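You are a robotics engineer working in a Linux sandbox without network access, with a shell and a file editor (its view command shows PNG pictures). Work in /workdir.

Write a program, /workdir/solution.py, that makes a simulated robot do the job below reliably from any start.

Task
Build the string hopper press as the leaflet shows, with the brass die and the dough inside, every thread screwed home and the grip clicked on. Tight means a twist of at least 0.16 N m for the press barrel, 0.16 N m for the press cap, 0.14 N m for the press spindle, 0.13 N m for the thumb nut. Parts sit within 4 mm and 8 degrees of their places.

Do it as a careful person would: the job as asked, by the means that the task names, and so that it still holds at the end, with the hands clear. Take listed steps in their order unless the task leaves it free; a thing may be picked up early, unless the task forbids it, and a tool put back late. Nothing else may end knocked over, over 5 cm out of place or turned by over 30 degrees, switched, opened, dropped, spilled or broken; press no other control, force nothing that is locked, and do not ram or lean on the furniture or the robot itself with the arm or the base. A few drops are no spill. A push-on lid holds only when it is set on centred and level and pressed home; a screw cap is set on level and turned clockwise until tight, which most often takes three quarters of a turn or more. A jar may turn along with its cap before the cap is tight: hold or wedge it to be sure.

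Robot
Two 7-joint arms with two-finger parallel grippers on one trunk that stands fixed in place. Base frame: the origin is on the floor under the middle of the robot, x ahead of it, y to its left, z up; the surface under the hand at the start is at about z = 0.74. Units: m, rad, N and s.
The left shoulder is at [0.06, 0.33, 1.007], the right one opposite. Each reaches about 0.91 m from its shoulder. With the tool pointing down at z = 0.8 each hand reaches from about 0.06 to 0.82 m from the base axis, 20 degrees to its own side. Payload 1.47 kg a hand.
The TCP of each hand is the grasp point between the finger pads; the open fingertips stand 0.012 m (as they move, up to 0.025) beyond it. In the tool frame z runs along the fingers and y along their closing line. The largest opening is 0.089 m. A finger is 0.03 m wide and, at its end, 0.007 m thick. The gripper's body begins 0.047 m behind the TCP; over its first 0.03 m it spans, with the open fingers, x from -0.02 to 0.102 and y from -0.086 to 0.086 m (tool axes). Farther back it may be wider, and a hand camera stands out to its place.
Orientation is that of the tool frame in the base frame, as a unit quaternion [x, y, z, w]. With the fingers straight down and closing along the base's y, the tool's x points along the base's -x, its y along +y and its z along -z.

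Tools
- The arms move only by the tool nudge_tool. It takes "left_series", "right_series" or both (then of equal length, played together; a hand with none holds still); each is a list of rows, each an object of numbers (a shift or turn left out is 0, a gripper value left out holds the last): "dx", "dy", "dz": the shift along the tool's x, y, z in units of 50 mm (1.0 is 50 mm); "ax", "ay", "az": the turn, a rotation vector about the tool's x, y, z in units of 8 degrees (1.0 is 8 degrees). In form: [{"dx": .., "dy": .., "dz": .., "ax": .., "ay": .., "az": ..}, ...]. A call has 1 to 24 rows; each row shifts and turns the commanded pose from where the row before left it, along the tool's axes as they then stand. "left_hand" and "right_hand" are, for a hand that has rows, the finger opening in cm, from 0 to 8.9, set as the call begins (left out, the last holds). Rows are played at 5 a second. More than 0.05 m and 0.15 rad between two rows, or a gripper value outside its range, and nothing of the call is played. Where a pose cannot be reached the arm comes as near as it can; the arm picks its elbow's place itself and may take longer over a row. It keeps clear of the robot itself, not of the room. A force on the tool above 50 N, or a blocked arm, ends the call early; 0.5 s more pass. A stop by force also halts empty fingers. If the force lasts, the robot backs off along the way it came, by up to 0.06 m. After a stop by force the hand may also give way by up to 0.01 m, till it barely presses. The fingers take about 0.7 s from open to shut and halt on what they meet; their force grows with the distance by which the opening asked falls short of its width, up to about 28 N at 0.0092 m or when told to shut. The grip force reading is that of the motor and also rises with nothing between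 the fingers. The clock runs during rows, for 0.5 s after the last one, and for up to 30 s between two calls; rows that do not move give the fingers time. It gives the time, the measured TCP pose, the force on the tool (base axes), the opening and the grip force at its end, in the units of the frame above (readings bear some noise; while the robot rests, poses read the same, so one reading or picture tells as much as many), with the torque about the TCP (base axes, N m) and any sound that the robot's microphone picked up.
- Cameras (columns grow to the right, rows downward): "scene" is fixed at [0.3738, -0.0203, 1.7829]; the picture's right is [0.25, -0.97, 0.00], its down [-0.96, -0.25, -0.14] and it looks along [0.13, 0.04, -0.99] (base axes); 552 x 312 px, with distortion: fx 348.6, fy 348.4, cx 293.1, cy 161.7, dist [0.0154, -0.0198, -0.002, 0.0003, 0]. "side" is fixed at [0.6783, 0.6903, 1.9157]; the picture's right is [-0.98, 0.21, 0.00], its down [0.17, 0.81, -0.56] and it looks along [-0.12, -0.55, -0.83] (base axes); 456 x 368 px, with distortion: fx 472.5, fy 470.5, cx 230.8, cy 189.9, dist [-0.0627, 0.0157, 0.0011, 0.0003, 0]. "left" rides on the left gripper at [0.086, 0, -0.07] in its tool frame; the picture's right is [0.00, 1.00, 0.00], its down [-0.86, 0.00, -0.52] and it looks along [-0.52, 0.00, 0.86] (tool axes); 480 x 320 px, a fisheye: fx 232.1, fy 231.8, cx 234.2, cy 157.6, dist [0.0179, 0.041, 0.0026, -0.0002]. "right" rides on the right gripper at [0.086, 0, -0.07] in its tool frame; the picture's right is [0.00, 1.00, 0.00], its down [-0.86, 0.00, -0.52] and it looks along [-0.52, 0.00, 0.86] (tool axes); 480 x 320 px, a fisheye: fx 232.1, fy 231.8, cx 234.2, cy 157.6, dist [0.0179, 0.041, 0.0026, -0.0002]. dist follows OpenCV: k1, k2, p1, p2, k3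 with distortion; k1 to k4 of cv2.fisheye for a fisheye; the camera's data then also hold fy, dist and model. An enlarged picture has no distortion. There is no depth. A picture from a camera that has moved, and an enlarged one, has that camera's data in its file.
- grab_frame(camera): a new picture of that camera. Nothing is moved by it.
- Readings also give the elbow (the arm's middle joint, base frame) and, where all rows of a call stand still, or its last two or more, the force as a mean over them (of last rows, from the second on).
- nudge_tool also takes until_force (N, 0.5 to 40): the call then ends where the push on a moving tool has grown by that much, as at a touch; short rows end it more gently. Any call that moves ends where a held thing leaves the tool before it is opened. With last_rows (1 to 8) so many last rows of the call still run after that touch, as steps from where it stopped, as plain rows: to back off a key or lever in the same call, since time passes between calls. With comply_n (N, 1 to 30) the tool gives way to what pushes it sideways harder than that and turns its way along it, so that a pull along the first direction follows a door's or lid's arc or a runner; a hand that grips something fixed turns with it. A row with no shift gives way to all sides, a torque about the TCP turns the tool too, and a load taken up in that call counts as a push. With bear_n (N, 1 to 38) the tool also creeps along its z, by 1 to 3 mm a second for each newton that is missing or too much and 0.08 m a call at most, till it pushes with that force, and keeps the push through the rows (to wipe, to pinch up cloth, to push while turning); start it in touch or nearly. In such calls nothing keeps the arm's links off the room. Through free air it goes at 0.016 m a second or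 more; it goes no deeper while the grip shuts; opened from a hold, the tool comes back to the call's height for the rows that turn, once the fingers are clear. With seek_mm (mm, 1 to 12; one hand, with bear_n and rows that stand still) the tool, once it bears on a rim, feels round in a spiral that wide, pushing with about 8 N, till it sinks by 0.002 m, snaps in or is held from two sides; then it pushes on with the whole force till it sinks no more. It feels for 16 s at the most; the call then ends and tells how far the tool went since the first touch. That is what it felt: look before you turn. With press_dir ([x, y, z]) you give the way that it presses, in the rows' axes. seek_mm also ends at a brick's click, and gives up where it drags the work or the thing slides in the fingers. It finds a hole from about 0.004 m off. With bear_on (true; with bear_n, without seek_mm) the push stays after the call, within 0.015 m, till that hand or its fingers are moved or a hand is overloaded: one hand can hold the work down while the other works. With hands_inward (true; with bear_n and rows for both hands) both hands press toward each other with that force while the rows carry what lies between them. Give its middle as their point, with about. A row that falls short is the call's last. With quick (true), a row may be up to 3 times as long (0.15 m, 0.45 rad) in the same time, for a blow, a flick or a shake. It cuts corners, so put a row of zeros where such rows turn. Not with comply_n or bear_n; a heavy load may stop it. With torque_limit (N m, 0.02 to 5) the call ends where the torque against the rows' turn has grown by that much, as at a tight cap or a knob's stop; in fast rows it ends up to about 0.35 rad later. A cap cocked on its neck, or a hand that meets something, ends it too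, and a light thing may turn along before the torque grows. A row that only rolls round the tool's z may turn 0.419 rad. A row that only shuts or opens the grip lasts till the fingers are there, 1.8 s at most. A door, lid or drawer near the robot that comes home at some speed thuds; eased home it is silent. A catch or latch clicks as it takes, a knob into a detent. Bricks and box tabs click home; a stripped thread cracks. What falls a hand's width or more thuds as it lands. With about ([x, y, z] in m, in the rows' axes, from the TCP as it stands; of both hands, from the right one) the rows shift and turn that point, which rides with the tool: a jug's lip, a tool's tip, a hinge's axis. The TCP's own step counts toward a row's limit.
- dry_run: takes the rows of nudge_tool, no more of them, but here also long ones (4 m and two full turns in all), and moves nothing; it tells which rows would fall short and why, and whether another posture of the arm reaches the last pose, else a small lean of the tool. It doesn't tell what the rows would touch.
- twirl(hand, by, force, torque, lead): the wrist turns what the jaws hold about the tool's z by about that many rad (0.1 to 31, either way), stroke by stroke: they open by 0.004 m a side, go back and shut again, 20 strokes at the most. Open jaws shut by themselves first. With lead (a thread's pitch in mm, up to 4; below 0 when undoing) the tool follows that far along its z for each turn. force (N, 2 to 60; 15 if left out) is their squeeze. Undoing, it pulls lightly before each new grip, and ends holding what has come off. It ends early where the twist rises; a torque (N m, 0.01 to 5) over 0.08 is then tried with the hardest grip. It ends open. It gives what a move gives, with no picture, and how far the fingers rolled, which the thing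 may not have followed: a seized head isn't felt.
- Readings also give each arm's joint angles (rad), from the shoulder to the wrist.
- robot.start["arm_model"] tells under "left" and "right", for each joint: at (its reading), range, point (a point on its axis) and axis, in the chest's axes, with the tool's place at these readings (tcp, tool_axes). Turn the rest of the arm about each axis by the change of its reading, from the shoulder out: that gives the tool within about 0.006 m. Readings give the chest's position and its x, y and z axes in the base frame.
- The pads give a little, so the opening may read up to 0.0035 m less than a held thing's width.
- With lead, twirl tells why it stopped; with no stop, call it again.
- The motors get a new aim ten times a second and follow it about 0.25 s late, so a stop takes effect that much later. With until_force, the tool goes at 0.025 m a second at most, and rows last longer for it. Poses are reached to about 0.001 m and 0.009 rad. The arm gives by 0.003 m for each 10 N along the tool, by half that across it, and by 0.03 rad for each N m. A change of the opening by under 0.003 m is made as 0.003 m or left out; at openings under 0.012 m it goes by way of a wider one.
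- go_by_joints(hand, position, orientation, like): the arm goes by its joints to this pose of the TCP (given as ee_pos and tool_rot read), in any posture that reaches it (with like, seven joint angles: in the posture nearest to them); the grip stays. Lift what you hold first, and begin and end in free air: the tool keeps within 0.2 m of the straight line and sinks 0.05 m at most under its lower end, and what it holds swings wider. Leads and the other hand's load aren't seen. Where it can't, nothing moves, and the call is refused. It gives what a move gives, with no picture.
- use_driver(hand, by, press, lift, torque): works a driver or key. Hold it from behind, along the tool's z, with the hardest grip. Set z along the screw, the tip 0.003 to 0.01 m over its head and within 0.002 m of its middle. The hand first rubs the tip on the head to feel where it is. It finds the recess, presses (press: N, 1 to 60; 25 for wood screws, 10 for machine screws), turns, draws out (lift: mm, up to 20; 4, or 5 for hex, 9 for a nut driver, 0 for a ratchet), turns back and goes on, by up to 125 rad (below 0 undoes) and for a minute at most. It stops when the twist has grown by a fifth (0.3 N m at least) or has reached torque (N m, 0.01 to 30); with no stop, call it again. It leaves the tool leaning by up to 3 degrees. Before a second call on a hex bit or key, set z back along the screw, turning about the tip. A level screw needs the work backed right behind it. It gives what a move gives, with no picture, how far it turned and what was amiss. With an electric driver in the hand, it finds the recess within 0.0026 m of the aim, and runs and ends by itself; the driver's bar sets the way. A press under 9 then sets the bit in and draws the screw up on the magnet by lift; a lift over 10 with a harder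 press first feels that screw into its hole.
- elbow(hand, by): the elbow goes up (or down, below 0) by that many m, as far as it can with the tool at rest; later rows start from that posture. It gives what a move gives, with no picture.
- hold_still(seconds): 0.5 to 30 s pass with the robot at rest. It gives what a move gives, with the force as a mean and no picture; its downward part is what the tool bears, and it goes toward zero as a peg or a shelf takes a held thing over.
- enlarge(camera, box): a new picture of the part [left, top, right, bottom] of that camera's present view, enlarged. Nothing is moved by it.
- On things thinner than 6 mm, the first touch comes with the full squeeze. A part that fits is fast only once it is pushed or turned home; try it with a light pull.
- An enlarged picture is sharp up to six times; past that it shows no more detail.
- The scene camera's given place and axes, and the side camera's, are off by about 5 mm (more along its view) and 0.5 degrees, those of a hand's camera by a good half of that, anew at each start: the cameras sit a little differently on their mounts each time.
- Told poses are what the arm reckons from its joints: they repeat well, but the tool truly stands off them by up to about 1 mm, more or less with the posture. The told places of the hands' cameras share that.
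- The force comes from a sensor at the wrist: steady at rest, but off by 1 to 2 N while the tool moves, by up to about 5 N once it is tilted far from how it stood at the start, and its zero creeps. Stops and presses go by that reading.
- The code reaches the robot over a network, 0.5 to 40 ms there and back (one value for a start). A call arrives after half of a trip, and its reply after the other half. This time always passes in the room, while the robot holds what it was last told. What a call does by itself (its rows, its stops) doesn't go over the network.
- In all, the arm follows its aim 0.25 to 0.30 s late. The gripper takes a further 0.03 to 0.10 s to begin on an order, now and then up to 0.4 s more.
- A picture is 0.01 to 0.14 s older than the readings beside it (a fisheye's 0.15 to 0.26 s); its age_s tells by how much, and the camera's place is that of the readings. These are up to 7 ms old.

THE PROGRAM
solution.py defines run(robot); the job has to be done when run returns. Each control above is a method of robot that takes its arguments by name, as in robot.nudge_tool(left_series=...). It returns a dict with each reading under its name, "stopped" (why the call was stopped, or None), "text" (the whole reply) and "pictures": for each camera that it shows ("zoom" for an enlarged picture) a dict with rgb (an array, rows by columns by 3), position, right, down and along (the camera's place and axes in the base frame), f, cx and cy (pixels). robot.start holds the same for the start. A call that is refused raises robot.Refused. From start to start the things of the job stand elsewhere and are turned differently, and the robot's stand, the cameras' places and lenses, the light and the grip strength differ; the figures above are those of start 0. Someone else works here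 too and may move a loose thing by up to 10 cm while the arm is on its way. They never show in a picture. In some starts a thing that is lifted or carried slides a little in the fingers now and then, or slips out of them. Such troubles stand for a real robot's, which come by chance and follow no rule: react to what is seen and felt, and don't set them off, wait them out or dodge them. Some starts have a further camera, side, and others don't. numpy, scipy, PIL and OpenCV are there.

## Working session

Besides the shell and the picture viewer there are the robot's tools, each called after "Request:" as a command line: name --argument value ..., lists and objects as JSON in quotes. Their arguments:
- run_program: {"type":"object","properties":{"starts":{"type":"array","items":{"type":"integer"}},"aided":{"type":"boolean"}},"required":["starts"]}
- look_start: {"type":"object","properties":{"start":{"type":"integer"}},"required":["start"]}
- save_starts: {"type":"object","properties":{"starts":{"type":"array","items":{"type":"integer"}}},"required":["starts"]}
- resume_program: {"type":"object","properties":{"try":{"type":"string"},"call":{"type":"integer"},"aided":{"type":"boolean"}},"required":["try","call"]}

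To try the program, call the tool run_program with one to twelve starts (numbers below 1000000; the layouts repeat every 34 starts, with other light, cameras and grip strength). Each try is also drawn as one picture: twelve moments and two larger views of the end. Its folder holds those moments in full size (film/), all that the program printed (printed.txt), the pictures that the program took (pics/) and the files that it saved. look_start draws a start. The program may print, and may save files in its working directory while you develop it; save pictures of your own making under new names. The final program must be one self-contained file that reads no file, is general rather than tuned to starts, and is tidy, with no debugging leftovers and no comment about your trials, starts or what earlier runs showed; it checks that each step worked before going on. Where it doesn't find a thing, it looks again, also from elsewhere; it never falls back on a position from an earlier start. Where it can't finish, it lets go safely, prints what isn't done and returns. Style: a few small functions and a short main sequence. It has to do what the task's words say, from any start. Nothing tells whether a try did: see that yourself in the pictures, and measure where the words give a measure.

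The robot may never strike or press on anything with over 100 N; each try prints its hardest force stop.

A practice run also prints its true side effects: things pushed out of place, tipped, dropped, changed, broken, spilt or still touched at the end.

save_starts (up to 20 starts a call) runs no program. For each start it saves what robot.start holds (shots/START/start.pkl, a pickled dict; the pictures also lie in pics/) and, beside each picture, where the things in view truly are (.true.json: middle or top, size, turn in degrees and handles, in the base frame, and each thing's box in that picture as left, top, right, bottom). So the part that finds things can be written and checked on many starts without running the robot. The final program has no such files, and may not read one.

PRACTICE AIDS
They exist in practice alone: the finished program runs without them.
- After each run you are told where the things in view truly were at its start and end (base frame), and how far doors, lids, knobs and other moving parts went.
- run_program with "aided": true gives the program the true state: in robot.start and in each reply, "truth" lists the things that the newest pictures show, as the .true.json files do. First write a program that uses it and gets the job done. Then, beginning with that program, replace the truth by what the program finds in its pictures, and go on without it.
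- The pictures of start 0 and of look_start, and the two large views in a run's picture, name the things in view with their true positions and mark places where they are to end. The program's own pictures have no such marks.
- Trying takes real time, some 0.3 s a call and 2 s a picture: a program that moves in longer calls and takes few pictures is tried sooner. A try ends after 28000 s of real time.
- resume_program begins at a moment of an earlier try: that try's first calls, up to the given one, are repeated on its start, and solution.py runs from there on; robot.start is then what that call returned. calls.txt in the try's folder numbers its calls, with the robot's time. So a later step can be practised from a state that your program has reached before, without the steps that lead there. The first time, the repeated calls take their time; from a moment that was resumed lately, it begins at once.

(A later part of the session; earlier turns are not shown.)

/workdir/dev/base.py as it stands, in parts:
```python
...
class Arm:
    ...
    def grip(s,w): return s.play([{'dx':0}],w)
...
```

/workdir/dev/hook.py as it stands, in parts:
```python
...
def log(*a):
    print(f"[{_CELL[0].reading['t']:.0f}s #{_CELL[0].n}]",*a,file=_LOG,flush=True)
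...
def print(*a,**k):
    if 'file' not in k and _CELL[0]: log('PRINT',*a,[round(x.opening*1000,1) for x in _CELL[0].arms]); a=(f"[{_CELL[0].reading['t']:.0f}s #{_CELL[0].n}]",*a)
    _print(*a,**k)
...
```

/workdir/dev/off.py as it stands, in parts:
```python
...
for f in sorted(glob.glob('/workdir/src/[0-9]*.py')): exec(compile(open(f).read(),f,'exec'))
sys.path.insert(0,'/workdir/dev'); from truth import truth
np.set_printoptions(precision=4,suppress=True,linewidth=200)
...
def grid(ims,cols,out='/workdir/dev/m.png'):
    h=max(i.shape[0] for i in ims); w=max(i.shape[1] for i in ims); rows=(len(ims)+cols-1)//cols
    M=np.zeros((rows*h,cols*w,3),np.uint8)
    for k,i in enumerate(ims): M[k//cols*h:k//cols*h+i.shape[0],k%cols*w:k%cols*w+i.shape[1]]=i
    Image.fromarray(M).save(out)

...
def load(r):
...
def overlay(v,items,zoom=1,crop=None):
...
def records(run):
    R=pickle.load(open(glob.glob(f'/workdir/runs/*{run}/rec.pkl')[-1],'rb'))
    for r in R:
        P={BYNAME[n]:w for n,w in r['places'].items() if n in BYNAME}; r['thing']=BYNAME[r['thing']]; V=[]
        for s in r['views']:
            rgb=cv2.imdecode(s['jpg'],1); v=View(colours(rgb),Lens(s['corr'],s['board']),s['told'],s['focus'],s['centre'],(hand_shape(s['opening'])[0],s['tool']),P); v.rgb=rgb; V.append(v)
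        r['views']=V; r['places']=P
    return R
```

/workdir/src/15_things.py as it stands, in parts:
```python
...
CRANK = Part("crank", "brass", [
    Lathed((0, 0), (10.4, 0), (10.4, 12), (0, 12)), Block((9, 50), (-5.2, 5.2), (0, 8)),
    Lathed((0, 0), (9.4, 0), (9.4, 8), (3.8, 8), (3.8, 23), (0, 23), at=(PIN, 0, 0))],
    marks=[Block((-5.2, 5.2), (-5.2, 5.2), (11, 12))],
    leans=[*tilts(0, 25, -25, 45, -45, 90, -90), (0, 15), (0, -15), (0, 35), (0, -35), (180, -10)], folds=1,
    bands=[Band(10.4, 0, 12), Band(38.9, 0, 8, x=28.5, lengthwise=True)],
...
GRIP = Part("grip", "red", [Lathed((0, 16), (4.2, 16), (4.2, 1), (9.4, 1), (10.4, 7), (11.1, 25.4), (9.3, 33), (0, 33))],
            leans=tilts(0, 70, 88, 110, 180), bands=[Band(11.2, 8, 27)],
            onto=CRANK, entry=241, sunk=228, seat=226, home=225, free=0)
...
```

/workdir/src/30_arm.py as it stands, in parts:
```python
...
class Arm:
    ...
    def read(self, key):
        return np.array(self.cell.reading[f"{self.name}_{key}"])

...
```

Request:
run_program --starts '[16,22,24,21,9,10,11]' --aided true

```text
start 16: the program ran to its end; ended at 1127 s after 493 calls; force stops 0; side effects: none; picture: runs/028_start16/film.png
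truly, at the start (base frame, m): press stand middle [0.613, -0.047, 0.796], turned -90.0 degrees; brass die middle [0.523, 0.088, 0.757], turned 90.0 degrees; rice dough roll middle [0.721, 0.178, 0.772], turned 161.0 degrees; press piston middle [0.638, 0.161, 0.76], turned 83.0 degrees; press crank middle [0.72, -0.297, 0.762], turned 57.0 degrees; press barrel middle [0.741, 0.098, 0.777], turned -93.0 degrees; press cap middle [0.62, -0.227, 0.767], turned 1.0 degrees; press spindle middle [0.756, -0.019, 0.762], turned -164.0 degrees; thumb nut middle [0.653, -0.366, 0.75], turned 178.0 degrees; crank grip middle [0.684, -0.389, 0.751], turned -93.0 degrees; steel star die middle [0.523, 0.188, 0.757], turned 90.0 degrees; beech board middle [0.613, -0.047, 0.757], turned -90.0 degrees; green napkin middle [0.588, -0.613, 0.763], its own corners [[0.603, -0.617, 0.741], [0.621, -0.51, 0.741], [0.556, -0.545, 0.754], [0.571, -0.733, 0.741]], 23% lying open
truly, at the end (base frame, m): press stand middle [0.614, -0.047, 0.796], turned -90.0 degrees; brass die middle [0.614, -0.047, 0.843], turned 90.0 degrees; rice dough roll middle [0.613, -0.046, 0.872], turned 127.0 degrees; press piston middle [0.614, -0.047, 0.904], turned 36.0 degrees; press crank middle [0.587, -0.057, 0.979], turned -160.0 degrees; press barrel middle [0.614, -0.047, 0.873], turned 55.0 degrees; press cap middle [0.614, -0.047, 0.92], turned 21.0 degrees; press spindle middle [0.614, -0.047, 0.953], turned 111.0 degrees; thumb nut middle [0.614, -0.047, 0.988], turned -161.0 degrees; crank grip middle [0.56, -0.067, 0.992], turned -55.0 degrees
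[776s #350] Trouble: stopped (right hand): the held thing left the tool; the commanded pose is now the measured one
[1028s #426] Trouble: no free way for the right arm

start 22: the program ran to its end; ended at 1309 s after 685 calls; force stops 0; side effects: none; picture: runs/028_start22/film.png
truly, at the start (base frame, m): press stand middle [0.607, 0.062, 0.796], turned -92.0 degrees; brass die middle [0.599, 0.336, 0.757], turned 85.0 degrees; rice dough roll middle [0.718, 0.407, 0.76], turned -178.0 degrees; press piston middle [0.608, 0.202, 0.76], turned 88.0 degrees; press crank middle [0.641, -0.246, 0.76], turned -36.0 degrees; press barrel middle [0.681, 0.215, 0.777], turned -143.0 degrees; press cap middle [0.591, -0.078, 0.767], turned 88.0 degrees; press spindle middle [0.711, -0.11, 0.762], turned -142.0 degrees; thumb nut middle [0.528, -0.168, 0.759], turned -7.0 degrees; crank grip middle [0.717, -0.193, 0.761], turned 93.0 degrees; steel star die middle [0.527, 0.3, 0.757], turned 88.0 degrees; green napkin middle [0.588, -0.513, 0.763], its own corners [[0.603, -0.517, 0.741], [0.621, -0.41, 0.741], [0.556, -0.445, 0.754], [0.571, -0.633, 0.741]], 23% lying open; beech board middle [0.607, 0.062, 0.757], turned -92.0 degrees
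truly, at the end (base frame, m): press stand middle [0.576, 0.048, 0.796], turned -92.0 degrees; brass die middle [0.599, 0.336, 0.757], turned 85.0 degrees; rice dough roll middle [0.718, 0.407, 0.76], turned -178.0 degrees; press piston middle [0.607, 0.202, 0.76], turned 88.0 degrees; press crank middle [0.641, -0.246, 0.76], turned -35.0 degrees; press barrel middle [0.685, 0.208, 0.777], turned -67.0 degrees; press cap middle [0.591, -0.078, 0.767], turned 88.0 degrees; press spindle middle [0.709, -0.108, 0.762], turned 166.0 degrees; thumb nut middle [0.528, -0.168, 0.759], turned -7.0 degrees; crank grip middle [0.719, -0.193, 0.761], turned 15.0 degrees
[160s #100] Trouble: the brass die is not where it was
[265s #153] Trouble: the brass die is not where it was
[372s #206] Trouble: the brass die is not where it was
[470s #259] Trouble: the brass die is not where it was
[571s #312] Trouble: the brass die is not where it was
[675s #365] Trouble: the brass die is not where it was
[784s #418] Trouble: the brass die is not where it was
[887s #471] Trouble: the brass die is not where it was
[991s #524] Trouble: the brass die is not where it was
[1096s #577] Trouble: the brass die is not where it was
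[1202s #630] Trouble: the brass die is not where it was
[1304s #683] Trouble: the brass die is not where it was
[1304s #683] Not done: brass die, barrel, dough, piston, cap, spindle, crank, thumb nut, grip

start 24: the program ran to its end; ended at 1049 s after 451 calls; force stops 0; side effects: none; picture: runs/028_start24/film.png
truly, at the start (base frame, m): press stand middle [0.601, 0.0, 0.796], turned 95.0 degrees; brass die middle [0.523, 0.138, 0.757], turned 90.0 degrees; rice dough roll middle [0.743, 0.255, 0.772], turned -71.0 degrees; press piston middle [0.599, 0.221, 0.76], turned -37.0 degrees; press crank middle [0.511, -0.187, 0.762], turned 126.0 degrees; press barrel middle [0.698, 0.143, 0.792], turned 90.0 degrees; press cap middle [0.71, -0.199, 0.767], turned 60.0 degrees; press spindle middle [0.736, -0.064, 0.762], turned -11.0 degrees; thumb nut middle [0.524, -0.275, 0.759], turned 65.0 degrees; crank grip middle [0.699, -0.328, 0.751], turned 135.0 degrees; steel star die middle [0.523, 0.238, 0.757], turned 90.0 degrees; beech board middle [0.613, 0.003, 0.757], turned -90.0 degrees
truly, at the end (base frame, m): press stand middle [0.601, 0.0, 0.796], turned 95.0 degrees; brass die middle [0.601, -0.001, 0.843], turned 52.0 degrees; rice dough roll middle [0.602, 0.0, 0.872], turned -109.0 degrees; press piston middle [0.6, 0.0, 0.904], turned -35.0 degrees; press crank middle [0.577, -0.015, 0.979], turned -148.0 degrees; press barrel middle [0.601, 0.0, 0.873], turned 92.0 degrees; press cap middle [0.601, 0.0, 0.92], turned 86.0 degrees; press spindle middle [0.6, 0.0, 0.953], turned 123.0 degrees; thumb nut middle [0.6, 0.0, 0.988], turned 52.0 degrees; crank grip middle [0.552, -0.031, 0.992], turned -126.0 degrees
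[930s #377] Trouble: stopped (right hand): the held thing left the tool; the commanded pose is now the measured one

start 21: the program ran to its end; ended at 1161 s after 495 calls; force stops 0; side effects: none; picture: runs/028_start21/film.png
truly, at the start (base frame, m): press stand middle [0.603, -0.006, 0.796], turned -91.0 degrees; brass die middle [0.528, 0.158, 0.757], turned -53.0 degrees; rice dough roll middle [0.684, 0.34, 0.76], turned 176.0 degrees; press piston middle [0.623, 0.152, 0.76], turned -145.0 degrees; press crank middle [0.62, -0.253, 0.762], turned -68.0 degrees; press barrel middle [0.72, 0.129, 0.777], turned 163.0 degrees; press cap middle [0.604, -0.135, 0.767], turned -17.0 degrees; press spindle middle [0.685, -0.158, 0.788], turned 89.0 degrees; thumb nut middle [0.669, -0.32, 0.75], turned -4.0 degrees; crank grip middle [0.504, -0.144, 0.761], turned 177.0 degrees; steel star die middle [0.518, 0.231, 0.757], turned 89.0 degrees; beech board middle [0.603, -0.006, 0.757], turned -91.0 degrees
truly, at the end (base frame, m): press stand middle [0.603, -0.006, 0.796], turned -91.0 degrees; brass die middle [0.603, -0.007, 0.843], turned -25.0 degrees; rice dough roll middle [0.602, -0.005, 0.872], turned -140.0 degrees; press piston middle [0.602, -0.007, 0.904], turned -150.0 degrees; press crank middle [0.575, -0.005, 0.979], turned 176.0 degrees; press barrel middle [0.603, -0.006, 0.873], turned -157.0 degrees; press cap middle [0.603, -0.006, 0.92], turned 22.0 degrees; press spindle middle [0.603, -0.006, 0.953], turned 87.0 degrees; thumb nut middle [0.603, -0.006, 0.988], turned 44.0 degrees; crank grip middle [0.545, -0.003, 0.992], turned 164.0 degrees
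[128s #81] Trouble: the barrel is not where it was
[412s #216] Trouble: the cap is not where it was
[827s #373] Trouble: the thumb nut is not in the fingers as it was

start 9: the program ran to its end; ended at 1239 s after 532 calls; force stops 0; side effects: none; picture: runs/028_start9/film.png
truly, at the start (base frame, m): press stand middle [0.663, 0.003, 0.796], turned -90.0 degrees; brass die middle [0.586, 0.133, 0.757], turned -80.0 degrees; rice dough roll middle [0.719, 0.357, 0.76], turned 1.0 degrees; press piston middle [0.791, 0.037, 0.76], turned -41.0 degrees; press crank middle [0.645, -0.227, 0.762], turned 87.0 degrees; press barrel middle [0.742, 0.196, 0.777], turned -60.0 degrees; press cap middle [0.683, -0.123, 0.767], turned 96.0 degrees; press spindle middle [0.795, -0.081, 0.762], turned -175.0 degrees; thumb nut middle [0.566, -0.261, 0.759], turned 168.0 degrees; crank grip middle [0.802, -0.23, 0.761], turned -115.0 degrees; steel star die middle [0.573, 0.238, 0.757], turned 90.0 degrees; beech board middle [0.663, 0.003, 0.757], turned -90.0 degrees
truly, at the end (base frame, m): press stand middle [0.617, -0.008, 0.796], turned -90.0 degrees; brass die middle [0.617, -0.009, 0.843], turned -114.0 degrees; rice dough roll middle [0.618, -0.009, 0.872], turned 49.0 degrees; press piston middle [0.616, -0.008, 0.904], turned -85.0 degrees; press crank middle [0.593, 0.007, 0.979], turned 146.0 degrees; press barrel middle [0.617, -0.008, 0.873], turned 67.0 degrees; press cap middle [0.617, -0.008, 0.92], turned 99.0 degrees; press spindle middle [0.617, -0.008, 0.953], turned 146.0 degrees; thumb nut middle [0.617, -0.008, 0.988], turned 126.0 degrees; crank grip middle [0.569, 0.024, 0.992], turned -144.0 degrees
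[439s #227] Trouble: stopped in row 5 (right hand): the held thing left the tool; the commanded pose is now the measured one

start 10: the program ran to its end; ended at 1060 s after 448 calls; force stops 0; side effects: none; picture: runs/028_start10/film.png
truly, at the start (base frame, m): press stand middle [0.663, 0.053, 0.796], turned -90.0 degrees; brass die middle [0.509, 0.189, 0.755], turned -137.0 degrees; rice dough roll middle [0.73, 0.406, 0.76], turned -7.0 degrees; press piston middle [0.645, 0.182, 0.76], turned 53.0 degrees; press crank middle [0.57, -0.16, 0.762], turned -77.0 degrees; press barrel middle [0.748, 0.193, 0.792], turned 90.0 degrees; press cap middle [0.769, -0.161, 0.767], turned 99.0 degrees; press spindle middle [0.75, -0.055, 0.762], turned 11.0 degrees; thumb nut middle [0.514, -0.127, 0.759], turned -56.0 degrees; crank grip middle [0.775, -0.273, 0.751], turned 143.0 degrees; steel star die middle [0.573, 0.288, 0.757], turned 90.0 degrees; beech board middle [0.663, 0.053, 0.757], turned -90.0 degrees
truly, at the end (base frame, m): press stand middle [0.601, 0.02, 0.796], turned -88.0 degrees; brass die middle [0.6, 0.019, 0.843], turned -53.0 degrees; rice dough roll middle [0.602, 0.02, 0.872], turned -48.0 degrees; press piston middle [0.6, 0.02, 0.904], turned 31.0 degrees; press crank middle [0.576, 0.007, 0.979], turned -152.0 degrees; press barrel middle [0.601, 0.02, 0.873], turned 115.0 degrees; press cap middle [0.601, 0.02, 0.92], turned 112.0 degrees; press spindle middle [0.601, 0.02, 0.953], turned -61.0 degrees; thumb nut middle [0.601, 0.02, 0.988], turned -121.0 degrees; crank grip middle [0.55, -0.007, 0.992], turned -50.0 degrees

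start 11: the program ran to its end; ended at 1164 s after 510 calls; force stops 0; side effects: none; picture: runs/028_start11/film.png
truly, at the start (base frame, m): press stand middle [0.713, -0.097, 0.796], turned -90.0 degrees; brass die middle [0.553, -0.251, 0.754], turned -6.0 degrees; rice dough roll middle [0.718, 0.227, 0.762], turned -114.0 degrees; press piston middle [0.699, 0.069, 0.76], turned -168.0 degrees; press crank middle [0.594, -0.306, 0.762], turned -179.0 degrees; press barrel middle [0.827, 0.075, 0.777], turned 92.0 degrees; press cap middle [0.713, -0.251, 0.767], turned -137.0 degrees; press spindle middle [0.837, -0.071, 0.762], turned -173.0 degrees; thumb nut middle [0.641, -0.239, 0.759], turned -178.0 degrees; crank grip middle [0.838, -0.359, 0.761], turned -35.0 degrees; steel star die middle [0.623, 0.138, 0.757], turned 90.0 degrees
truly, at the end (base frame, m): press stand middle [0.635, -0.045, 0.796], turned -84.0 degrees; brass die middle [0.636, -0.045, 0.843], turned -44.0 degrees; rice dough roll middle [0.635, -0.046, 0.872], turned 147.0 degrees; press piston middle [0.635, -0.046, 0.904], turned 150.0 degrees; press crank middle [0.612, -0.061, 0.979], turned -146.0 degrees; press barrel middle [0.635, -0.045, 0.873], turned -129.0 degrees; press cap middle [0.635, -0.045, 0.92], turned -126.0 degrees; press spindle middle [0.635, -0.045, 0.953], turned -145.0 degrees; thumb nut middle [0.635, -0.045, 0.988], turned -163.0 degrees; crank grip middle [0.587, -0.078, 0.992], turned -100.0 degrees
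[305s #150] Trouble: the dough is not where it was
[359s #180] Trouble: the dough has turned in the fingers
```

```bash
cd /workdir; cut -c1-330 runs/028_start22/log.txt | sed -n 3,22p; cat > dev/ctx.sh <<'E'
#!/bin/sh
# context before each Trouble: ctx.sh N runs...
n=$1; shift
for r in "$@"; do echo "== $r"; grep -B$n "PRINT" /workdir/runs/$r/log.txt | cut -c1-230; done
E
sh dev/ctx.sh 3 028_start16 028_start21 028_start9 028_start11 028_start24
```

```text
[52s #42] recognise s die 0.44 [   8.4 -135.    -1.8]; arrel 0.92 [ 0.   0.6 -0.3]; dough 0.64 [-117.4  -70.8   16.4]; iston 0.99 [-0.6  0.9  0.5]; cap 1.08 [-0.1  1.3 -1.2]; indle 0.83 [ 0.2  1.2 -0.2]; crank 1.09 [0.5 1.2 0. ]; b nut 0.91 [0.6 1.1 0.2]; grip 0.90 [-0.2  2.3  3. ]; r die 0.93  FOUND ['crank', 'cap', 'piston', '
[87s #53] recognise s die 0.05 [   8.3 -132.6   -0.1]; dough 0.81 [-1.6  0.2  2. ] FOUND ['dough'] cpu 4
[102s #60] recognise s die 0.07 [   8.4 -132.6   -0.6] FOUND [] cpu 2
[115s #70] recognise s die 0.03 [   8.2 -132.3   -0.8] FOUND [] cpu 3
[127s #77] recognise s die 0.03 [   8.2 -132.3   -0.8] FOUND [] cpu 3
[127s #77] mount brass die
[132s #78] plan_hold left stand cost 1.8 w 49/61 lean 0 slant 0 tip [ 0.  0. 81.] cpu 1
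[139s #82]   fit approach stand 1.12 moved [ 0.   0.  -0.1] turned [ 0.1  0.1 -0. ] ERR [-0.2  0.6 -0.5]
[143s #85] grasp left w 48.8 f 28.1 cpu 0
[154s #94]   seen stand [0.95] [576.1  48.5 749.5] tilt 0.0 yaw -1 moved [-0.1 -0.4 -0.1] ERR [ 0.1  0.5 -0.5]
[160s #100]   seen brass die [0.57, 0.37] [576.2  48.7 829.1] tilt 6.3 yaw 1 moved [ 0.8  0.4 -6.5] ERR [ -22.1 -287.1   79. ]
[160s #100]   upright brass die 0.69 [575.8  48.6 828.7] tilt 0.1 yaw -1 ERR [ -23.2 -287.4   78.7]
[160s #100] PRINT Trouble: the brass die is not where it was [87.6, 88.8]
[160s #100] clear_hands
[166s #102] survey
[180s #112] recognise s die 0.59 [   7.7 -133.     0.4]; arrel 0.91 [ 0.2  1.5 -1. ]; dough 0.73 [-0.6  1.6  1.1]; iston 1.03 [-0.2  1.4  0.7]; cap 1.14 [-0.1  1.3  0.9]; indle 0.69 [ 0.1  1.9 -0.8]; crank 1.09 [0.2 1.6 1.3]; b nut 0.92 [0.4 1.2 0.9]; grip 0.90 [-0.3  2.8  2.8]; r die 0.92  FOUND ['cap', 'crank', 'piston', 'star
[208s #122] recognise s die 0.07 [   7.4 -133.9    0.3]; dough 0.88 [-0.9  1.3  2.3]; indle 0.75 [ 0.2  1.  -2. ] FOUND ['dough', 'spindle'] cpu 8
[225s #129] recognise s die -0.11 [   9.8 -134.3    8.7]; indle 0.85 [ 0.3  1.2 -1.9] FOUND ['spindle'] cpu 8
[244s #139] recognise s die 0.02 [   7.4 -133.2   -0.3] FOUND [] cpu 3
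[255s #146] recognise s die 0.02 [   7.4 -133.2   -0.3] FOUND [] cpu 3
== 028_start16
[774s #349] plan_rest right [ 415.6 -142.2  750.8] tilt 90.0 yaw 30 cpu 1
[776s #350]   stop go_by_joints stopped (right hand): the held thing left the tool; the commanded pose is now the measured one
[776s #350]    ['heard: thud']
[776s #350] PRINT Trouble: stopped (right hand): the held thing left the tool; the commanded pose is now the measured one [88.1, 0.0]
--
[1020s #420]   upright thumb nut 0.66 [613.2 -48.2 978.4] tilt 0.0 yaw 58 ERR [ 0.2 -1.2 -0.7]
[1020s #420] mount grip
[1028s #426]   upright crank 0.88 [613.7 -48.2 966.7] tilt 0.0 yaw -156 ERR [-0.4 -0.6 -0.8]
[1028s #426] PRINT Trouble: no free way for the right arm [88.4, 88.1]
== 028_start21
[113s #72]   upright brass die 0.70 [603.3  -5.7 833.9] tilt 0.0 yaw 151 ERR [ 0.3  0.3 -2.1]
[113s #72] mount barrel
[128s #81]   seen barrel [0.45, 0.33, 0.29, 0.15, 0.1, 0.17, 0.16, 0.45, 0.45, 0.46, 0.15, 0.12, 0.14] [762.4 124.1 779.7] tilt 93.9 yaw -106 moved [ 0.6  6.8 -2.8] ERR [-37.4  29.6   2.8]
[128s #81] PRINT Trouble: the barrel is not where it was [88.5, 88.9]
--
[401s #212] plan_hold right cap cost 0.8 w 24/36 lean 0 slant 0 tip [-0.   0.  20.2] cpu 6
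[401s #212] plan_seat right [603.1  -6.4 908.4] tilt 0.0 yaw 65 cpu 0
[412s #216]   fit approach cap -0.15 moved [ 0.6  0.7 -0. ] turned [-0.  0.  0.] ERR [25.8 42.5 -0.2]
[412s #216] PRINT Trouble: the cap is not where it was [88.2, 36.1]
--
[822s #369] set_on right
[827s #373]   fit measure_load thumb nut 0.30 moved [-0.1  0.2 -0.1] turned [-0.1 -0.   0. ] ERR [-0.9 -0.8  0.5]
[827s #373]   alt 0.38 [ 531.2   17.6 1014.5] tilt 2.2 yaw 61 ERR [ 1.9 -2.3 -4.5] truth tilt 0 
[827s #373] PRINT Trouble: the thumb nut is not in the fingers as it was [88.2, 22.0]
== 028_start9
[433s #223]   fit approach cap 0.93 moved [0.  0.4 0. ] turned [ 0.  0. -0.] ERR [-0.3  0.1 -0.6]
[438s #226] grasp right w 23.7 f 27.7 cpu 0
[439s #227]   stop nudge_tool stopped in row 5 (right hand): the held thing left the tool; the commanded pose is now the measured one
[439s #227] PRINT Trouble: stopped in row 5 (right hand): the held thing left the tool; the commanded pose is now the measured one [87.7, 0.0]
== 028_start11
[297s #146] plan_hold left dough cost 1.2 w 40/52 lean 15 slant 15 tip [ 0.4 -0.9 25.7] cpu 3
[297s #146] plan_seat left [635.2 -45.3 894.8] tilt 0.0 yaw -178 cpu 0
[305s #150]   fit approach dough -0.01 moved [-0.  -0.8 -0. ] turned [0. 0. 0.] ERR [-47.9 -16.4   0.5]
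[305s #150] PRINT Trouble: the dough is not where it was [51.3, 88.4]
--
[355s #177] set_on left
[359s #180]   fit measure_load dough 0.29 moved [-0.1  0.2 -0.4] turned [-0.1  0.1 -0. ] ERR [ 0.3  0.3 -0.5]
[359s #180]   alt 0.58 [623.7  25.3 948.4] tilt 38.7 yaw 7 ERR [-4.6  9.2 -1.4] truth tilt 0 TAKEN
[359s #180] PRINT Trouble: the dough has turned in the fingers [35.7, 88.4]
== 028_start24
[929s #376] plan_seat right [554.1 -34.4 977.9] tilt 0.0 yaw 35 cpu 0
[929s #376] set_on right
[930s #377]   stop go_by_joints stopped (right hand): the held thing left the tool; the commanded pose is now the measured one
[930s #377] PRINT Trouble: stopped (right hand): the held thing left the tool; the commanded pose is now the measured one [88.0, 0.0]
```

```bash
cd /workdir; export OMP_NUM_THREADS=1 OPENBLAS_NUM_THREADS=1; grep -h -B1 " alt " runs/028*/log.txt | grep -v "^--" | sed 's/.*measure_load//; s/moved.*//; s/^\[[0-9s #]*\]//; s/\[[^]]*\] tilt/tilt/; s/yaw [-0-9]*//' | paste - - | cut -c1-120; python3 dev/t_align.py 028; grep -h "seek \|lower" runs/028*/log.txt | cut -d']' -f2- | cut -c1-200 | grep -A1 seek | grep -v "^--" | head -40
```

```text
 dough 0.51 	   alt 0.63 tilt 24.4  ERR [-3.8 -5.5  0.6] truth tilt 180 
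 thumb nut 0.72 	   alt 0.73 tilt 0.3  ERR [ 0.4 -0.8  0.2] truth tilt 0 
 grip 0.50 	   alt 0.63 tilt 25.9  ERR [ 3.6 -2.   0.9] truth tilt 3 
 dough 0.29 	   alt 0.58 tilt 38.7  ERR [-4.6  9.2 -1.4] truth tilt 0 TAKEN
 dough 0.54 	   alt 0.66 tilt 24.3  ERR [ 6.5  4.5 -2.5] truth tilt 0 
 piston 0.79 	   alt 0.58 tilt 1.1  ERR [-3.   0.7 -4.1] truth tilt 0 
 thumb nut 0.62 	   alt 0.64 tilt 1.1  ERR [ 0.3 -0.3 -0.7] truth tilt 1 
 grip 0.51 	   alt 0.60 tilt 2.1  ERR [0.3 0.  0. ] truth tilt 0 
 dough 0.35 	   alt 0.42 tilt 8.6  ERR [-0.1 -3.7 -2.4] truth tilt 0 
 thumb nut 0.63 	   alt 0.63 tilt 0.3  ERR [-0.  -0.5 -0.2] truth tilt 0 
 grip 0.49 	   alt 0.53 tilt 22.8  ERR [-0.2  2.   1.9] truth tilt 1 
 dough 0.41 	   alt 0.51 tilt 25.0  ERR [ 0.2 -7.2 -3.7] truth tilt 180 
 thumb nut 0.30 	   alt 0.38 tilt 2.2  ERR [ 1.9 -2.3 -4.5] truth tilt 0 
 thumb nut 0.64 	   alt 0.68 tilt 1.2  ERR [ 0.8 -0.2 -1.6] truth tilt 1 
 grip 0.52 	   alt 0.61 tilt 3.6  ERR [ 0.2  0.2 -0.1] truth tilt 0 
 dough 0.37 	   alt 0.42 tilt 0.8  ERR [ 0.8  4.1 -3.4] truth tilt 0 
 spindle 0.44 	   alt 0.69 tilt 7.8  ERR [-0.1 -0.7 -2.2] truth tilt 7 TAKEN
 thumb nut 0.57 	   alt 0.59 tilt 0.1  ERR [ 0.3 -1.5 -1.4] truth tilt 1 
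 grip 0.45 	   alt 0.55 tilt 31.3  ERR [-0.5  1.8  2.2] truth tilt 1 
 dough 0.45 	   alt 0.49 tilt 22.8  ERR [-2.1 -5.7  1.1] truth tilt 180 
 piston 0.64 	   alt 0.72 tilt 9.5  ERR [ 1.1 -0.6 -3.9] truth tilt 0 
 spindle 0.51 	   alt 0.71 tilt 6.4  ERR [ 0.5 -1.1 -2.7] truth tilt 5 TAKEN
 thumb nut 0.66 	   alt 0.68 tilt 0.5  ERR [ 0.7 -1.1 -0.5] truth tilt 1 
 grip 0.47 	   alt 0.69 tilt 14.0  ERR [ 1.9 -0.9  0.4] truth tilt 1 TAKEN
 grip 0.35 	   alt 0.47 tilt 35.3  ERR [ 5.5 -1.1 -2.5] truth tilt 1 
brass die V n= 6 fit-fit mean [-0.4 -0.3 -0.7] sd [0.4 0.7 0.4] | guess-fit [-0.4 -0.5 -0.4] [0.3 0.8 0.7] | guess-guess [-0.6 -0.4 -0.3] [0.3 0.8 0.7]
barrel    V n= 2 fit-fit mean [-0.5 -0.5 -0.2] sd [0.2 0.2 0.5] | guess-fit [-0.3 -0.5  0.3] [0.8 0.3 0.1] | guess-guess [ 0.1 -0.4  0.3] [1.4 0.2 0.1]
dough     L n= 4 fit-fit mean [ 1.2 -0.5 -0.7] sd [0.8 0.9 0.8] | guess-fit [ 0.4 -0.5  0.3] [0.4 0.9 0.4] | guess-guess [-0.2 -0.6  0.3] [0.4 0.9 0.4]
piston    V n= 5 fit-fit mean [-0.5  0.2  0.2] sd [0.2 0.3 0.2] | guess-fit [-0.2  0.2  0.4] [0.4 0.4 0.3] | guess-guess [-0.2  0.1  0.5] [0.4 0.5 0.3]
cap       V n= 6 fit-fit mean [ 0.1 -0.3 -0.6] sd [0.2 0.3 0.7] | guess-fit [ 0.  -0.3 -0.5] [0.3 0.4 0.6] | guess-guess [-0.2 -0.2 -0.5] [1.4 1.2 0.6]
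spindle   L n= 5 fit-fit mean [-0.3 -0.   0.3] sd [0.9 0.4 0.6] | guess-fit [-0.1 -0.   0.4] [1.4 0.4 0.5] | guess-guess [-0.9  0.1  0.4] [1.8 0.4 0.5]
crank     V n= 6 fit-fit mean [ 0.1 -0.  -0.2] sd [0.4 0.3 0.2] | guess-fit [ 0.3  0.  -0.1] [0.4 0.4 0.4] | guess-guess [ 0.3  0.2 -0.1] [0.3 0.4 0.4]
thumb nut V n= 6 fit-fit mean [-0.1 -0.2 -0.3] sd [0.7 0.4 0.6] | guess-fit [-0.  -0.2 -0.4] [0.9 0.5 0.8] | guess-guess [-0.  -0.2 -0.4] [0.7 0.5 0.8]
grip      L n= 7 fit-fit mean [ 0.2 -0.1 -0.7] sd [1.5 0.6 2.9] | guess-fit [ 0.2 -0.1 -0.8] [0.8 0.6 3.3] | guess-guess [-0.1  0.  -0.8] [1.1 0.7 3.3]
barrel    L n= 5 fit-fit mean [-0.1 -0.4  1.1] sd [0.3 0.3 0.6] | guess-fit [-0.  -0.5  1.8] [0.5 0.4 2. ] | guess-guess [-1.2  0.1  1.8] [0.5 0.7 2. ]
dough     V n= 2 fit-fit mean [-0.6  0.4 -0.3] sd [0.  0.4 0.1] | guess-fit [-0.4  0.3  0.2] [0.1 0.4 0. ] | guess-guess [-0.1  0.6  0.3] [0.2 0.3 0. ]
spindle   V n= 1 fit-fit mean [-0.3 -0.2  0.2] sd [0. 0. 0.] | guess-fit [-0.2 -0.2  0.3] [0. 0. 0.] | guess-guess [-0.3 -0.3  0.2] [0. 0. 0.]
piston    L n= 1 fit-fit mean [ 0.2 -1.3  0.7] sd [0. 0. 0.] | guess-fit [ 0.2 -1.4  0.7] [0. 0. 0.] | guess-guess [ 0.5 -1.7  0.8] [0. 0. 0.]
   seek ['the left tool went since the first touch: [-0.0014, -0.0002, -0.0002]']
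 lower left True off [-0.9 -0.4 -0.6] force [2.5 1.5 8.3] cpu 0
   seek ['the right tool went since the first touch: [-0.0009, -0.0005, -0.0001]']
 lower right True off [-0.6 -0.  -0.1] force [3.4 1.7 1. ] cpu 0
   seek ['the left tool went since the first touch: [-0.0005, 0.0004, -0.0003]']
 lower left True off [ 0.5  0.5 -1.9] force [ 2.8 -0.9  0.9] cpu 0
   seek ['the right tool went since the first touch: [0.0001, 0.0001, -0.0055]']
 lower right True off [-0.2  0.5 -2.7] force [ 0.1 -0.1 -2.2] cpu 0
   seek ['the right tool went since the first touch: [-0.0033, 0.0041, -0.0022]']
 lower right True off [-2.5  4.6 -5.3] force [ 0.5 -3.3  2.3] cpu 0
   seek ['the left tool went since the first touch: [-0.0004, 0.0001, -0.0001]']
   seek ['the left tool went since the first touch: [0.0004, 0.0001, 0.0003]']
 lower left False off [ 0.2 -0.3  6. ] force [ 1.3 -2.1 -0.7] cpu 0
   seek ['the right tool went since the first touch: [-0.0039, 0.0021, -0.0078]']
 lower right False off [-3.7  3.6  5.8] force [-0.4 -0.4 -0.2] cpu 0
   seek ['the right tool went since the first touch: [0.0033, -0.0015, -0.0155]']
 lower right True off [ 3.8 -0.9 -0.1] force [-0.3  0.5 -1.4] cpu 0
```

```bash
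cd /workdir; for f in runs/028*/log.txt; do if grep -q "lower.*False\|4.6 -5.3" $f; then echo == $f; grep -B9 -A7 "lower.*False\|4.6 -5.3" $f | grep -v "stop nudge\|set_on\|plan_seat" | cut -c1-170; fi; done
```

```text
== runs/028_start24/log.txt
[972s #406]   fit approach grip 0.52 moved [-0.3  0.2  0. ] turned [ 0.  -0.  -0.3] ERR [-1.5 -0.5  0.4]
[976s #409] grasp right w 22.8 f 28.0 cpu 0
[982s #413]   fit measure_load grip 0.45 moved [0.1 0.5 0.1] turned [ 0.4  0.3 -0. ] ERR [-0.2 -0.3 -2.2]
[982s #413]   alt 0.55 [ 602.1  -72.5 1027.7] tilt 31.3 yaw -174 ERR [-0.5  1.8  2.2] truth tilt 1 
[982s #414]   fit measure_press crank 1.00 moved [ 0.8 -0.3  0. ] turned [0. 0. 0.] ERR [ 0.7 -0.2 -1.5]
[1006s #419]   seek ['the right tool went since the first touch: [-0.0033, 0.0041, -0.0022]']
[1006s #420] lower right True off [-2.5  4.6 -5.3] force [ 0.5 -3.3  2.3] cpu 0
[1023s #431]   seen stand [0.95] [600.2  -0.5 749. ] tilt 0.0 yaw 1 moved [-1.5 -0.6 -1. ] ERR [ 0.2 -0.5 -1. ]
[1030s #438]   seen grip [0.61, 0.53] [552.3 -32.4 975. ] tilt 1.5 yaw -167 moved [-1.   2.8  0. ] ERR [ 0.1 -1.  -1. ]
[1030s #438]   upright grip 0.61 [552.1 -32.2 974.9] tilt 0.1 yaw -177 ERR [ 0.1 -1.1 -1.1]
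[1030s #438] click grip
[1037s #442]    ['heard: snap']
[1046s #450]   seen grip [0.6, 0.53] [551.7 -32.1 973.2] tilt 0.6 yaw -175 moved [-0.3 -0.1 -1.6] ERR [-0.2 -1.2 -1.8]
== runs/028_start9/log.txt
[166s #108]   fit measure_load barrel 0.84 moved [-0.2  0.2 -0.8] turned [ 1.1 -0.1 -0. ] ERR [-0.6  0.7  0.2]
[166s #109]   fit measure_press brass die 0.71 moved [-0.9  0.8  0. ] turned [-0. -0. -0.] ERR [-1.7  0.  -0.9]
[189s #114]   seek ['the left tool went since the first touch: [-0.0004, 0.0001, -0.0001]']
[207s #116]   seek ['the left tool went since the first touch: [0.0004, 0.0001, 0.0003]']
[208s #117] lower left False off [ 0.2 -0.3  6. ] force [ 1.3 -2.1 -0.7] cpu 0
[212s #121]   fit measure_load barrel 0.88 moved [-0.1  1.4 -4.7] turned [-2.4 -0.3  0. ] ERR [-0.3  0.2  0.4]
[212s #122]   fit measure_press brass die 0.70 moved [-1.9  2.8  0. ] turned [-0. -0.  0.] ERR [-0.6 -0.2 -0.9]
[218s #126] lower left True off [-0.3  0.4  2.4] force [ 0.1 -1.3 -3.7] cpu 0
[228s #135]   seen barrel [0.95, 0.36] [615.9  -8.3 836. ] tilt 0.1 yaw -29 moved [-0.5  0.   1.7] ERR [-0.1 -0.2 -0.5]
[228s #135]   upright barrel 0.94 [615.9  -8.2 836. ] tilt 0.1 yaw -28 ERR [-0.1 -0.2 -0.5]
[228s #135] screw barrel
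--
[1144s #479] refused go_by_joints it found no way there; nothing moved
[1151s #483]   fit measure_load grip 0.47 moved [ 0.5 -0.1  0.2] turned [ 0.1 -0.4 -0. ] ERR [ 0.7 -0.7 -1.7]
[1151s #483]   alt 0.69 [ 500.    74.7 1023.9] tilt 14.0 yaw 83 ERR [ 1.9 -0.9  0.4] truth tilt 1 TAKEN
[1151s #484]   fit measure_press crank 0.74 moved [-0.4 -0.2 -0. ] turned [-0. -0.  0.] ERR [-0.  -0.7 -0.7]
[1175s #489]   seek ['the right tool went since the first touch: [-0.0039, 0.0021, -0.0078]']
[1176s #490] lower right False off [-3.7  3.6  5.8] force [-0.4 -0.4 -0.2] cpu 0
[1179s #494]   fit measure_load grip 0.35 moved [ 2.9 -0.3  1.2] turned [-0.2  0.3 -0. ] ERR [ 3.8 -0.9 -9.4]
[1179s #494]   alt 0.47 [ 533.2   73.9 1032.6] tilt 35.3 yaw 84 ERR [ 5.5 -1.1 -2.5] truth tilt 1 
[1179s #495]   fit measure_press crank 0.60 moved [-0.5 -0.8 -0. ] turned [-0.  -0.   1.6] ERR [-0.5 -0.5 -0.7]
[1192s #500]   seek ['the right tool went since the first touch: [0.0033, -0.0015, -0.0155]']
[1194s #501] lower right True off [ 3.8 -0.9 -0.1] force [-0.3  0.5 -1.4] cpu 0
```

```bash
cd /workdir; export OMP_NUM_THREADS=1 OPENBLAS_NUM_THREADS=1; python3 - <<'E'
import sys; sys.path.insert(0,'/workdir/dev')
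from off import *
for run in sorted(glob.glob('runs/02[78]_start*')):
    R=pickle.load(open(run+'/rec.pkl','rb'))
    c=[r for r in R if r['thing']=='crank' and r['truth'] and r['where'][2,3]>0.95 and r['tag']!='measure_load']
    if c: print(run[-10:],[(r['n'],r['tag'][:4],r['truth'].get('turn'),r['truth'].get('tilt')) for r in c])
print(c[0]['truth'])
ims=[]
for run in ('028_start24','028_start9','028_start10','028_start16','028_start21'):
    for r in records(run):
        if r['tag']=='measure_load' and r['thing'] is GRIP or r['tag']=='measure_press' and r['thing'] is CRANK:
            v=r['views'][0]
            im=cv2.resize(overlay(v,[(r['thing'],r['where'])],2),(400,400),interpolation=cv2.INTER_AREA)
            cv2.putText(im,f"{run[-2:]} {r['n']} {r['score']:.2f}",(3,14),0,0.5,(255,255,255),1); ims.append(im)
grid(ims[:8],4)
E
```

```text
027_start0 [(419, 'insp', None, 8), (495, 'upri', None, 0), (513, 'meas', None, 0)]
027_start1 [(373, 'insp', None, 8), (426, 'upri', None, 0), (444, 'meas', None, 0)]
27_start17 [(338, 'insp', None, 8), (392, 'upri', None, 0), (412, 'meas', None, 0)]
27_start31 [(424, 'insp', None, 8), (575, 'upri', None, 0), (593, 'meas', None, 0), (621, 'meas', None, 0)]
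027_start5 [(453, 'insp', None, 8), (507, 'upri', None, 0), (526, 'meas', None, 0)]
28_start10 [(345, 'insp', None, 8), (400, 'upri', None, 0), (420, 'meas', None, 0)]
28_start11 [(408, 'insp', None, 8), (462, 'upri', None, 0), (482, 'meas', None, 0)]
28_start16 [(334, 'insp', None, 8), (426, 'upri', None, 0), (444, 'upri', None, 0), (463, 'meas', None, 0)]
28_start21 [(354, 'insp', None, 8), (448, 'upri', None, 0), (467, 'meas', None, 0)]
28_start24 [(307, 'insp', None, 8), (362, 'upri', None, 0), (395, 'upri', None, 0), (414, 'meas', None, 0)]
028_start9 [(390, 'insp', None, 8), (444, 'upri', None, 0), (484, 'meas', None, 0), (495, 'meas', None, 0)]
{'name': 'press crank', 'centre': [0.592, 0.008, 0.977], 'size': [0.078, 0.021, 0.024], 'yaw': 146.0, 'tilt': 8, 'foot_top_z': [0.959, 0.994]}
```

View /workdir/dev/m.png

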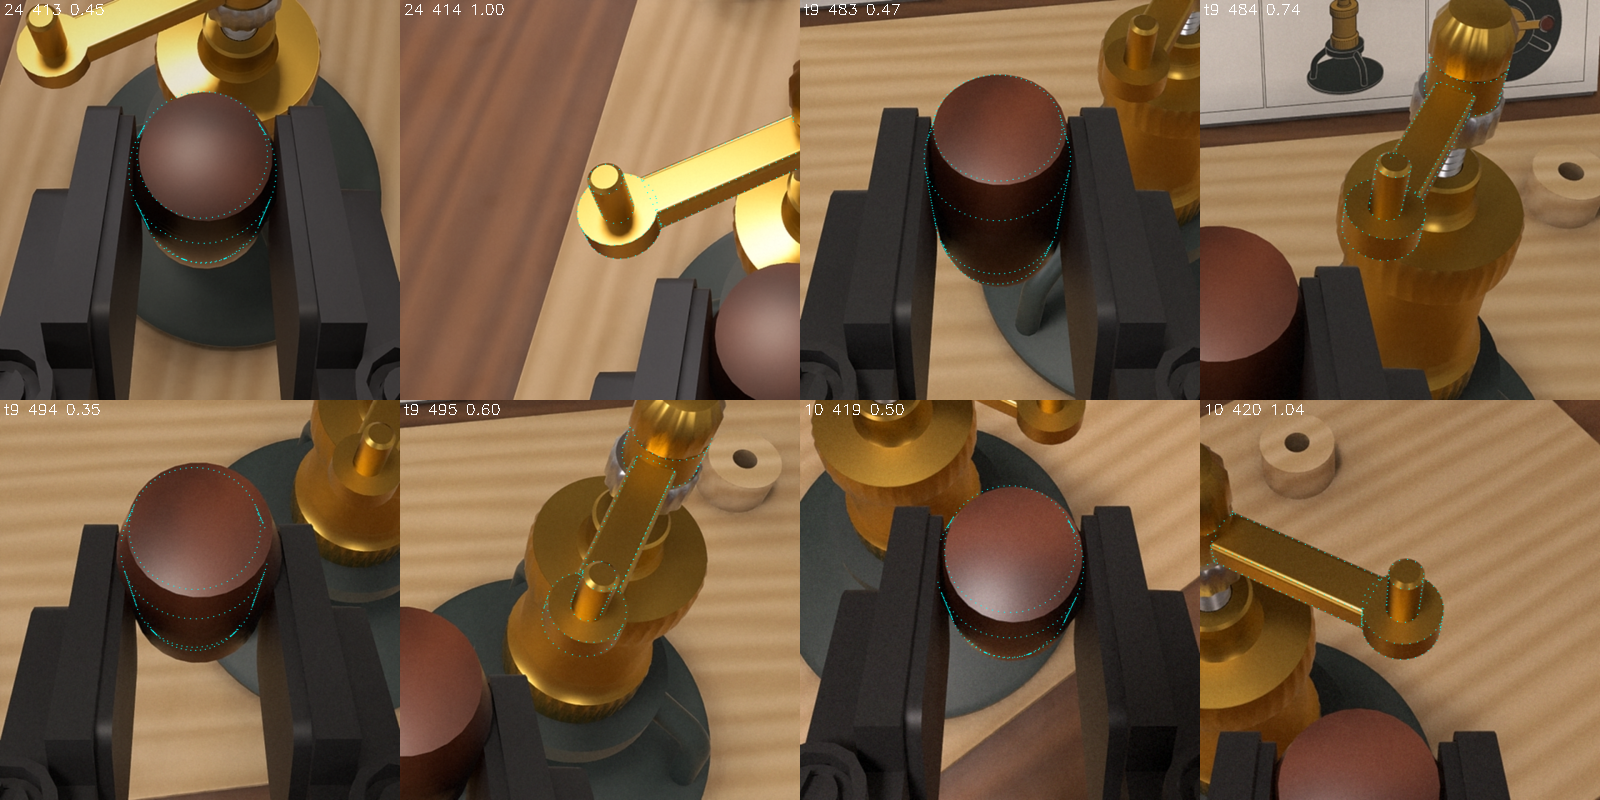

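```bash
cd /workdir; export OMP_NUM_THREADS=1 OPENBLAS_NUM_THREADS=1; python3 - <<'E'
import sys; sys.path.insert(0,'/workdir/dev')
from off import *
import re
for run in sorted(glob.glob('runs/02[678]_start*')):
    try: R=pickle.load(open(run+'/rec.pkl','rb'))
    except Exception: continue
    c=[r for r in R if r['thing']=='crank' and r['truth'] and r['where'][2,3]>0.95 and r['tag']!='measure_load']
    L=open(run+'/log.txt').read(); L=L[L.find('mount grip'):]
    if c: print(run[-10:],[(r['tag'][:4],r['truth'].get('yaw')) for r in c],'seeks',L.count('it sank')+L.count('gave up'), re.findall(r'lower \w+ (\w+ off \[[^]]*\])',L), re.findall(r'seen grip.*moved (\[[^]]*\])',L)[-2:])
E
grep -n "grip" runs/028_start24/log.txt | tail -12 | cut -c1-150; sed -n 418,421p runs/028_start24/calls.txt; grep "#419\]" runs/028_start24/log.txt
```

```text
026_start2 [('insp', -152.0), ('insp', -157.0), ('meas', -157.0), ('insp', -157.0), ('meas', -157.0)] seeks 1 ['True off [-0.5  0.3 -2.8]'] ['[-0.4  0.7 -0.6]', '[-0.2  0.3 -0.7]']
026_start4 [('insp', -153.0), ('insp', -160.0), ('meas', -160.0)] seeks 1 ['True off [ 0.8  1.9 -0.8]'] ['[ 0.7 -0.6  0.7]', '[-0.7  1.1 -1.6]']
026_start5 [('insp', 82.0)] seeks 0 [] []
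026_start7 [('insp', -146.0), ('insp', -143.0), ('meas', -143.0), ('meas', -132.0), ('insp', -132.0), ('meas', -132.0), ('insp', -132.0), ('insp', -132.0), ('meas', -132.0)] seeks 1 ['False off [ 2.6 -3.4 10.3]', 'True off [-1.4  1.4 -1.2]'] ['[-0.9  1.7  0.2]', '[-0.7 -0.9 -1.2]']
026_start8 [('insp', 170.0), ('appr', 170.0), ('insp', 170.0), ('insp', 166.0), ('meas', 166.0)] seeks 1 ['True off [ 0.3  0.3 -3. ]'] ['[ 0.2  0.5 -2.3]', '[-0.5 -0.3  0.9]']
027_start0 [('insp', -156.0), ('upri', -159.0), ('meas', -159.0)] seeks 1 ['True off [ 0.1  0.  -2.9]'] ['[-0.   0.3 -2.4]', '[-0.4  0.5  0.3]']
027_start1 [('insp', 169.0), ('upri', 169.0), ('meas', 169.0)] seeks 1 ['True off [ 1.4 -2.3  0.6]'] ['[ 0.8 -0.5 -1. ]', '[-0.3  0.  -0.6]']
27_start17 [('insp', -176.0), ('upri', 180.0), ('meas', 180.0)] seeks 0 ['True off [ 0.1 -0.6  0.4]'] ['[-0.5  0.6 -0.7]', '[ 0.1  0.  -1.1]']
27_start31 [('insp', 111.0), ('upri', 110.0), ('meas', 110.0), ('meas', 106.0)] seeks 1 ['True off [ 4.1  0.9 -0.2]', 'True off [0.4 0.7 0.2]'] ['[ 1.6  0.6 -0.5]', '[ 0.2  0.3 -1.2]']
027_start5 [('insp', 128.0), ('upri', 122.0), ('meas', 122.0)] seeks 1 ['True off [-0.1  0.5 -1. ]'] ['[-0.1 -0.1 -0.5]', '[ 1.2  1.4 -1.2]']
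28_start10 [('insp', -150.0), ('upri', -152.0), ('meas', -152.0)] seeks 0 ['True off [ 0.3 -0.4 -0.2]'] ['[-0.2 -0.7 -0.4]', '[ 0.1 -0.  -0.9]']
28_start11 [('insp', -141.0), ('upri', -146.0), ('meas', -146.0)] seeks 0 ['True off [-0.1  0.1  0. ]'] ['[ 0.   0.4 -0.6]', '[ 0.4 -0.1 -1.4]']
28_start16 [('insp', -151.0), ('upri', -157.0), ('upri', -157.0), ('meas', -160.0)] seeks 0 ['True off [-0.2  0.4  0.1]'] ['[-0.1  0.8 -1.5]', '[-0.5 -0.3 -0.4]']
28_start21 [('insp', -177.0), ('upri', 177.0), ('meas', 177.0)] seeks 0 ['True off [0.7 0.  0.6]'] ['[-0.2  0.   0.3]', '[ 0.1 -0.4 -1.6]']
28_start24 [('insp', -140.0), ('upri', -145.0), ('upri', -145.0), ('meas', -145.0)] seeks 0 ['True off [-2.5  4.6 -5.3]'] ['[-1.   2.8  0. ]', '[-0.3 -0.1 -1.6]']
028_start9 [('insp', 146.0), ('upri', 143.0), ('meas', 143.0), ('meas', 146.0)] seeks 1 ['False off [-3.7  3.6  5.8]', 'True off [ 3.8 -0.9 -0.1]'] ['[-0.4  0.4 -1.2]', '[ 0.4  0.1 -0.7]']
159:[947s #389] recognise grip 0.83 [-1.1 -0.2 -0.2]; r die 0.66  FOUND ['grip', 'star die'] cpu 1
160:[947s #389] mount grip
162:[964s #402]   seen grip [0.66, 0.73, 0.73, 0.72, 0.66, 0.37, 0.66, 0.73, 0.73, 0.72, 0.53, 0.53, 0.53] [ 604.  -411.   750.6] tilt 87.5 yaw 131 mo
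163:[964s #402] plan_hold right grip cost 4.2 w 22/34 lean 28 slant 60 tip [ 0.1 -0.9 17. ] cpu 2
165:[972s #406]   fit approach grip 0.52 moved [-0.3  0.2  0. ] turned [ 0.  -0.  -0.3] ERR [-1.5 -0.5  0.4]
169:[982s #413]   fit measure_load grip 0.45 moved [0.1 0.5 0.1] turned [ 0.4  0.3 -0. ] ERR [-0.2 -0.3 -2.2]
176:[1030s #438]   seen grip [0.61, 0.53] [552.3 -32.4 975. ] tilt 1.5 yaw -167 moved [-1.   2.8  0. ] ERR [ 0.1 -1.  -1. ]
177:[1030s #438]   upright grip 0.61 [552.1 -32.2 974.9] tilt 0.1 yaw -177 ERR [ 0.1 -1.1 -1.1]
178:[1030s #438] click grip
181:[1046s #450]   seen grip [0.6, 0.53] [551.7 -32.1 973.2] tilt 0.6 yaw -175 moved [-0.3 -0.1 -1.6] ERR [-0.2 -1.2 -1.8]
182:[1046s #450]   upright grip 0.61 [551.9 -32.5 973.2] tilt 0.0 yaw 178 ERR [-0.1 -1.5 -1.8]
184:[1049s #451] end MB 583 ['brass die', 'barrel', 'dough', 'piston', 'cap', 'spindle', 'crank', 'thumb nut', 'grip']
418 987.5 s nudge_tool
419 1005.5 s nudge_tool
420 1006.4 s nudge_tool
421 1007.5 s nudge_tool
[1006s #419]   seek ['the right tool went since the first touch: [-0.0033, 0.0041, -0.0022]']
```

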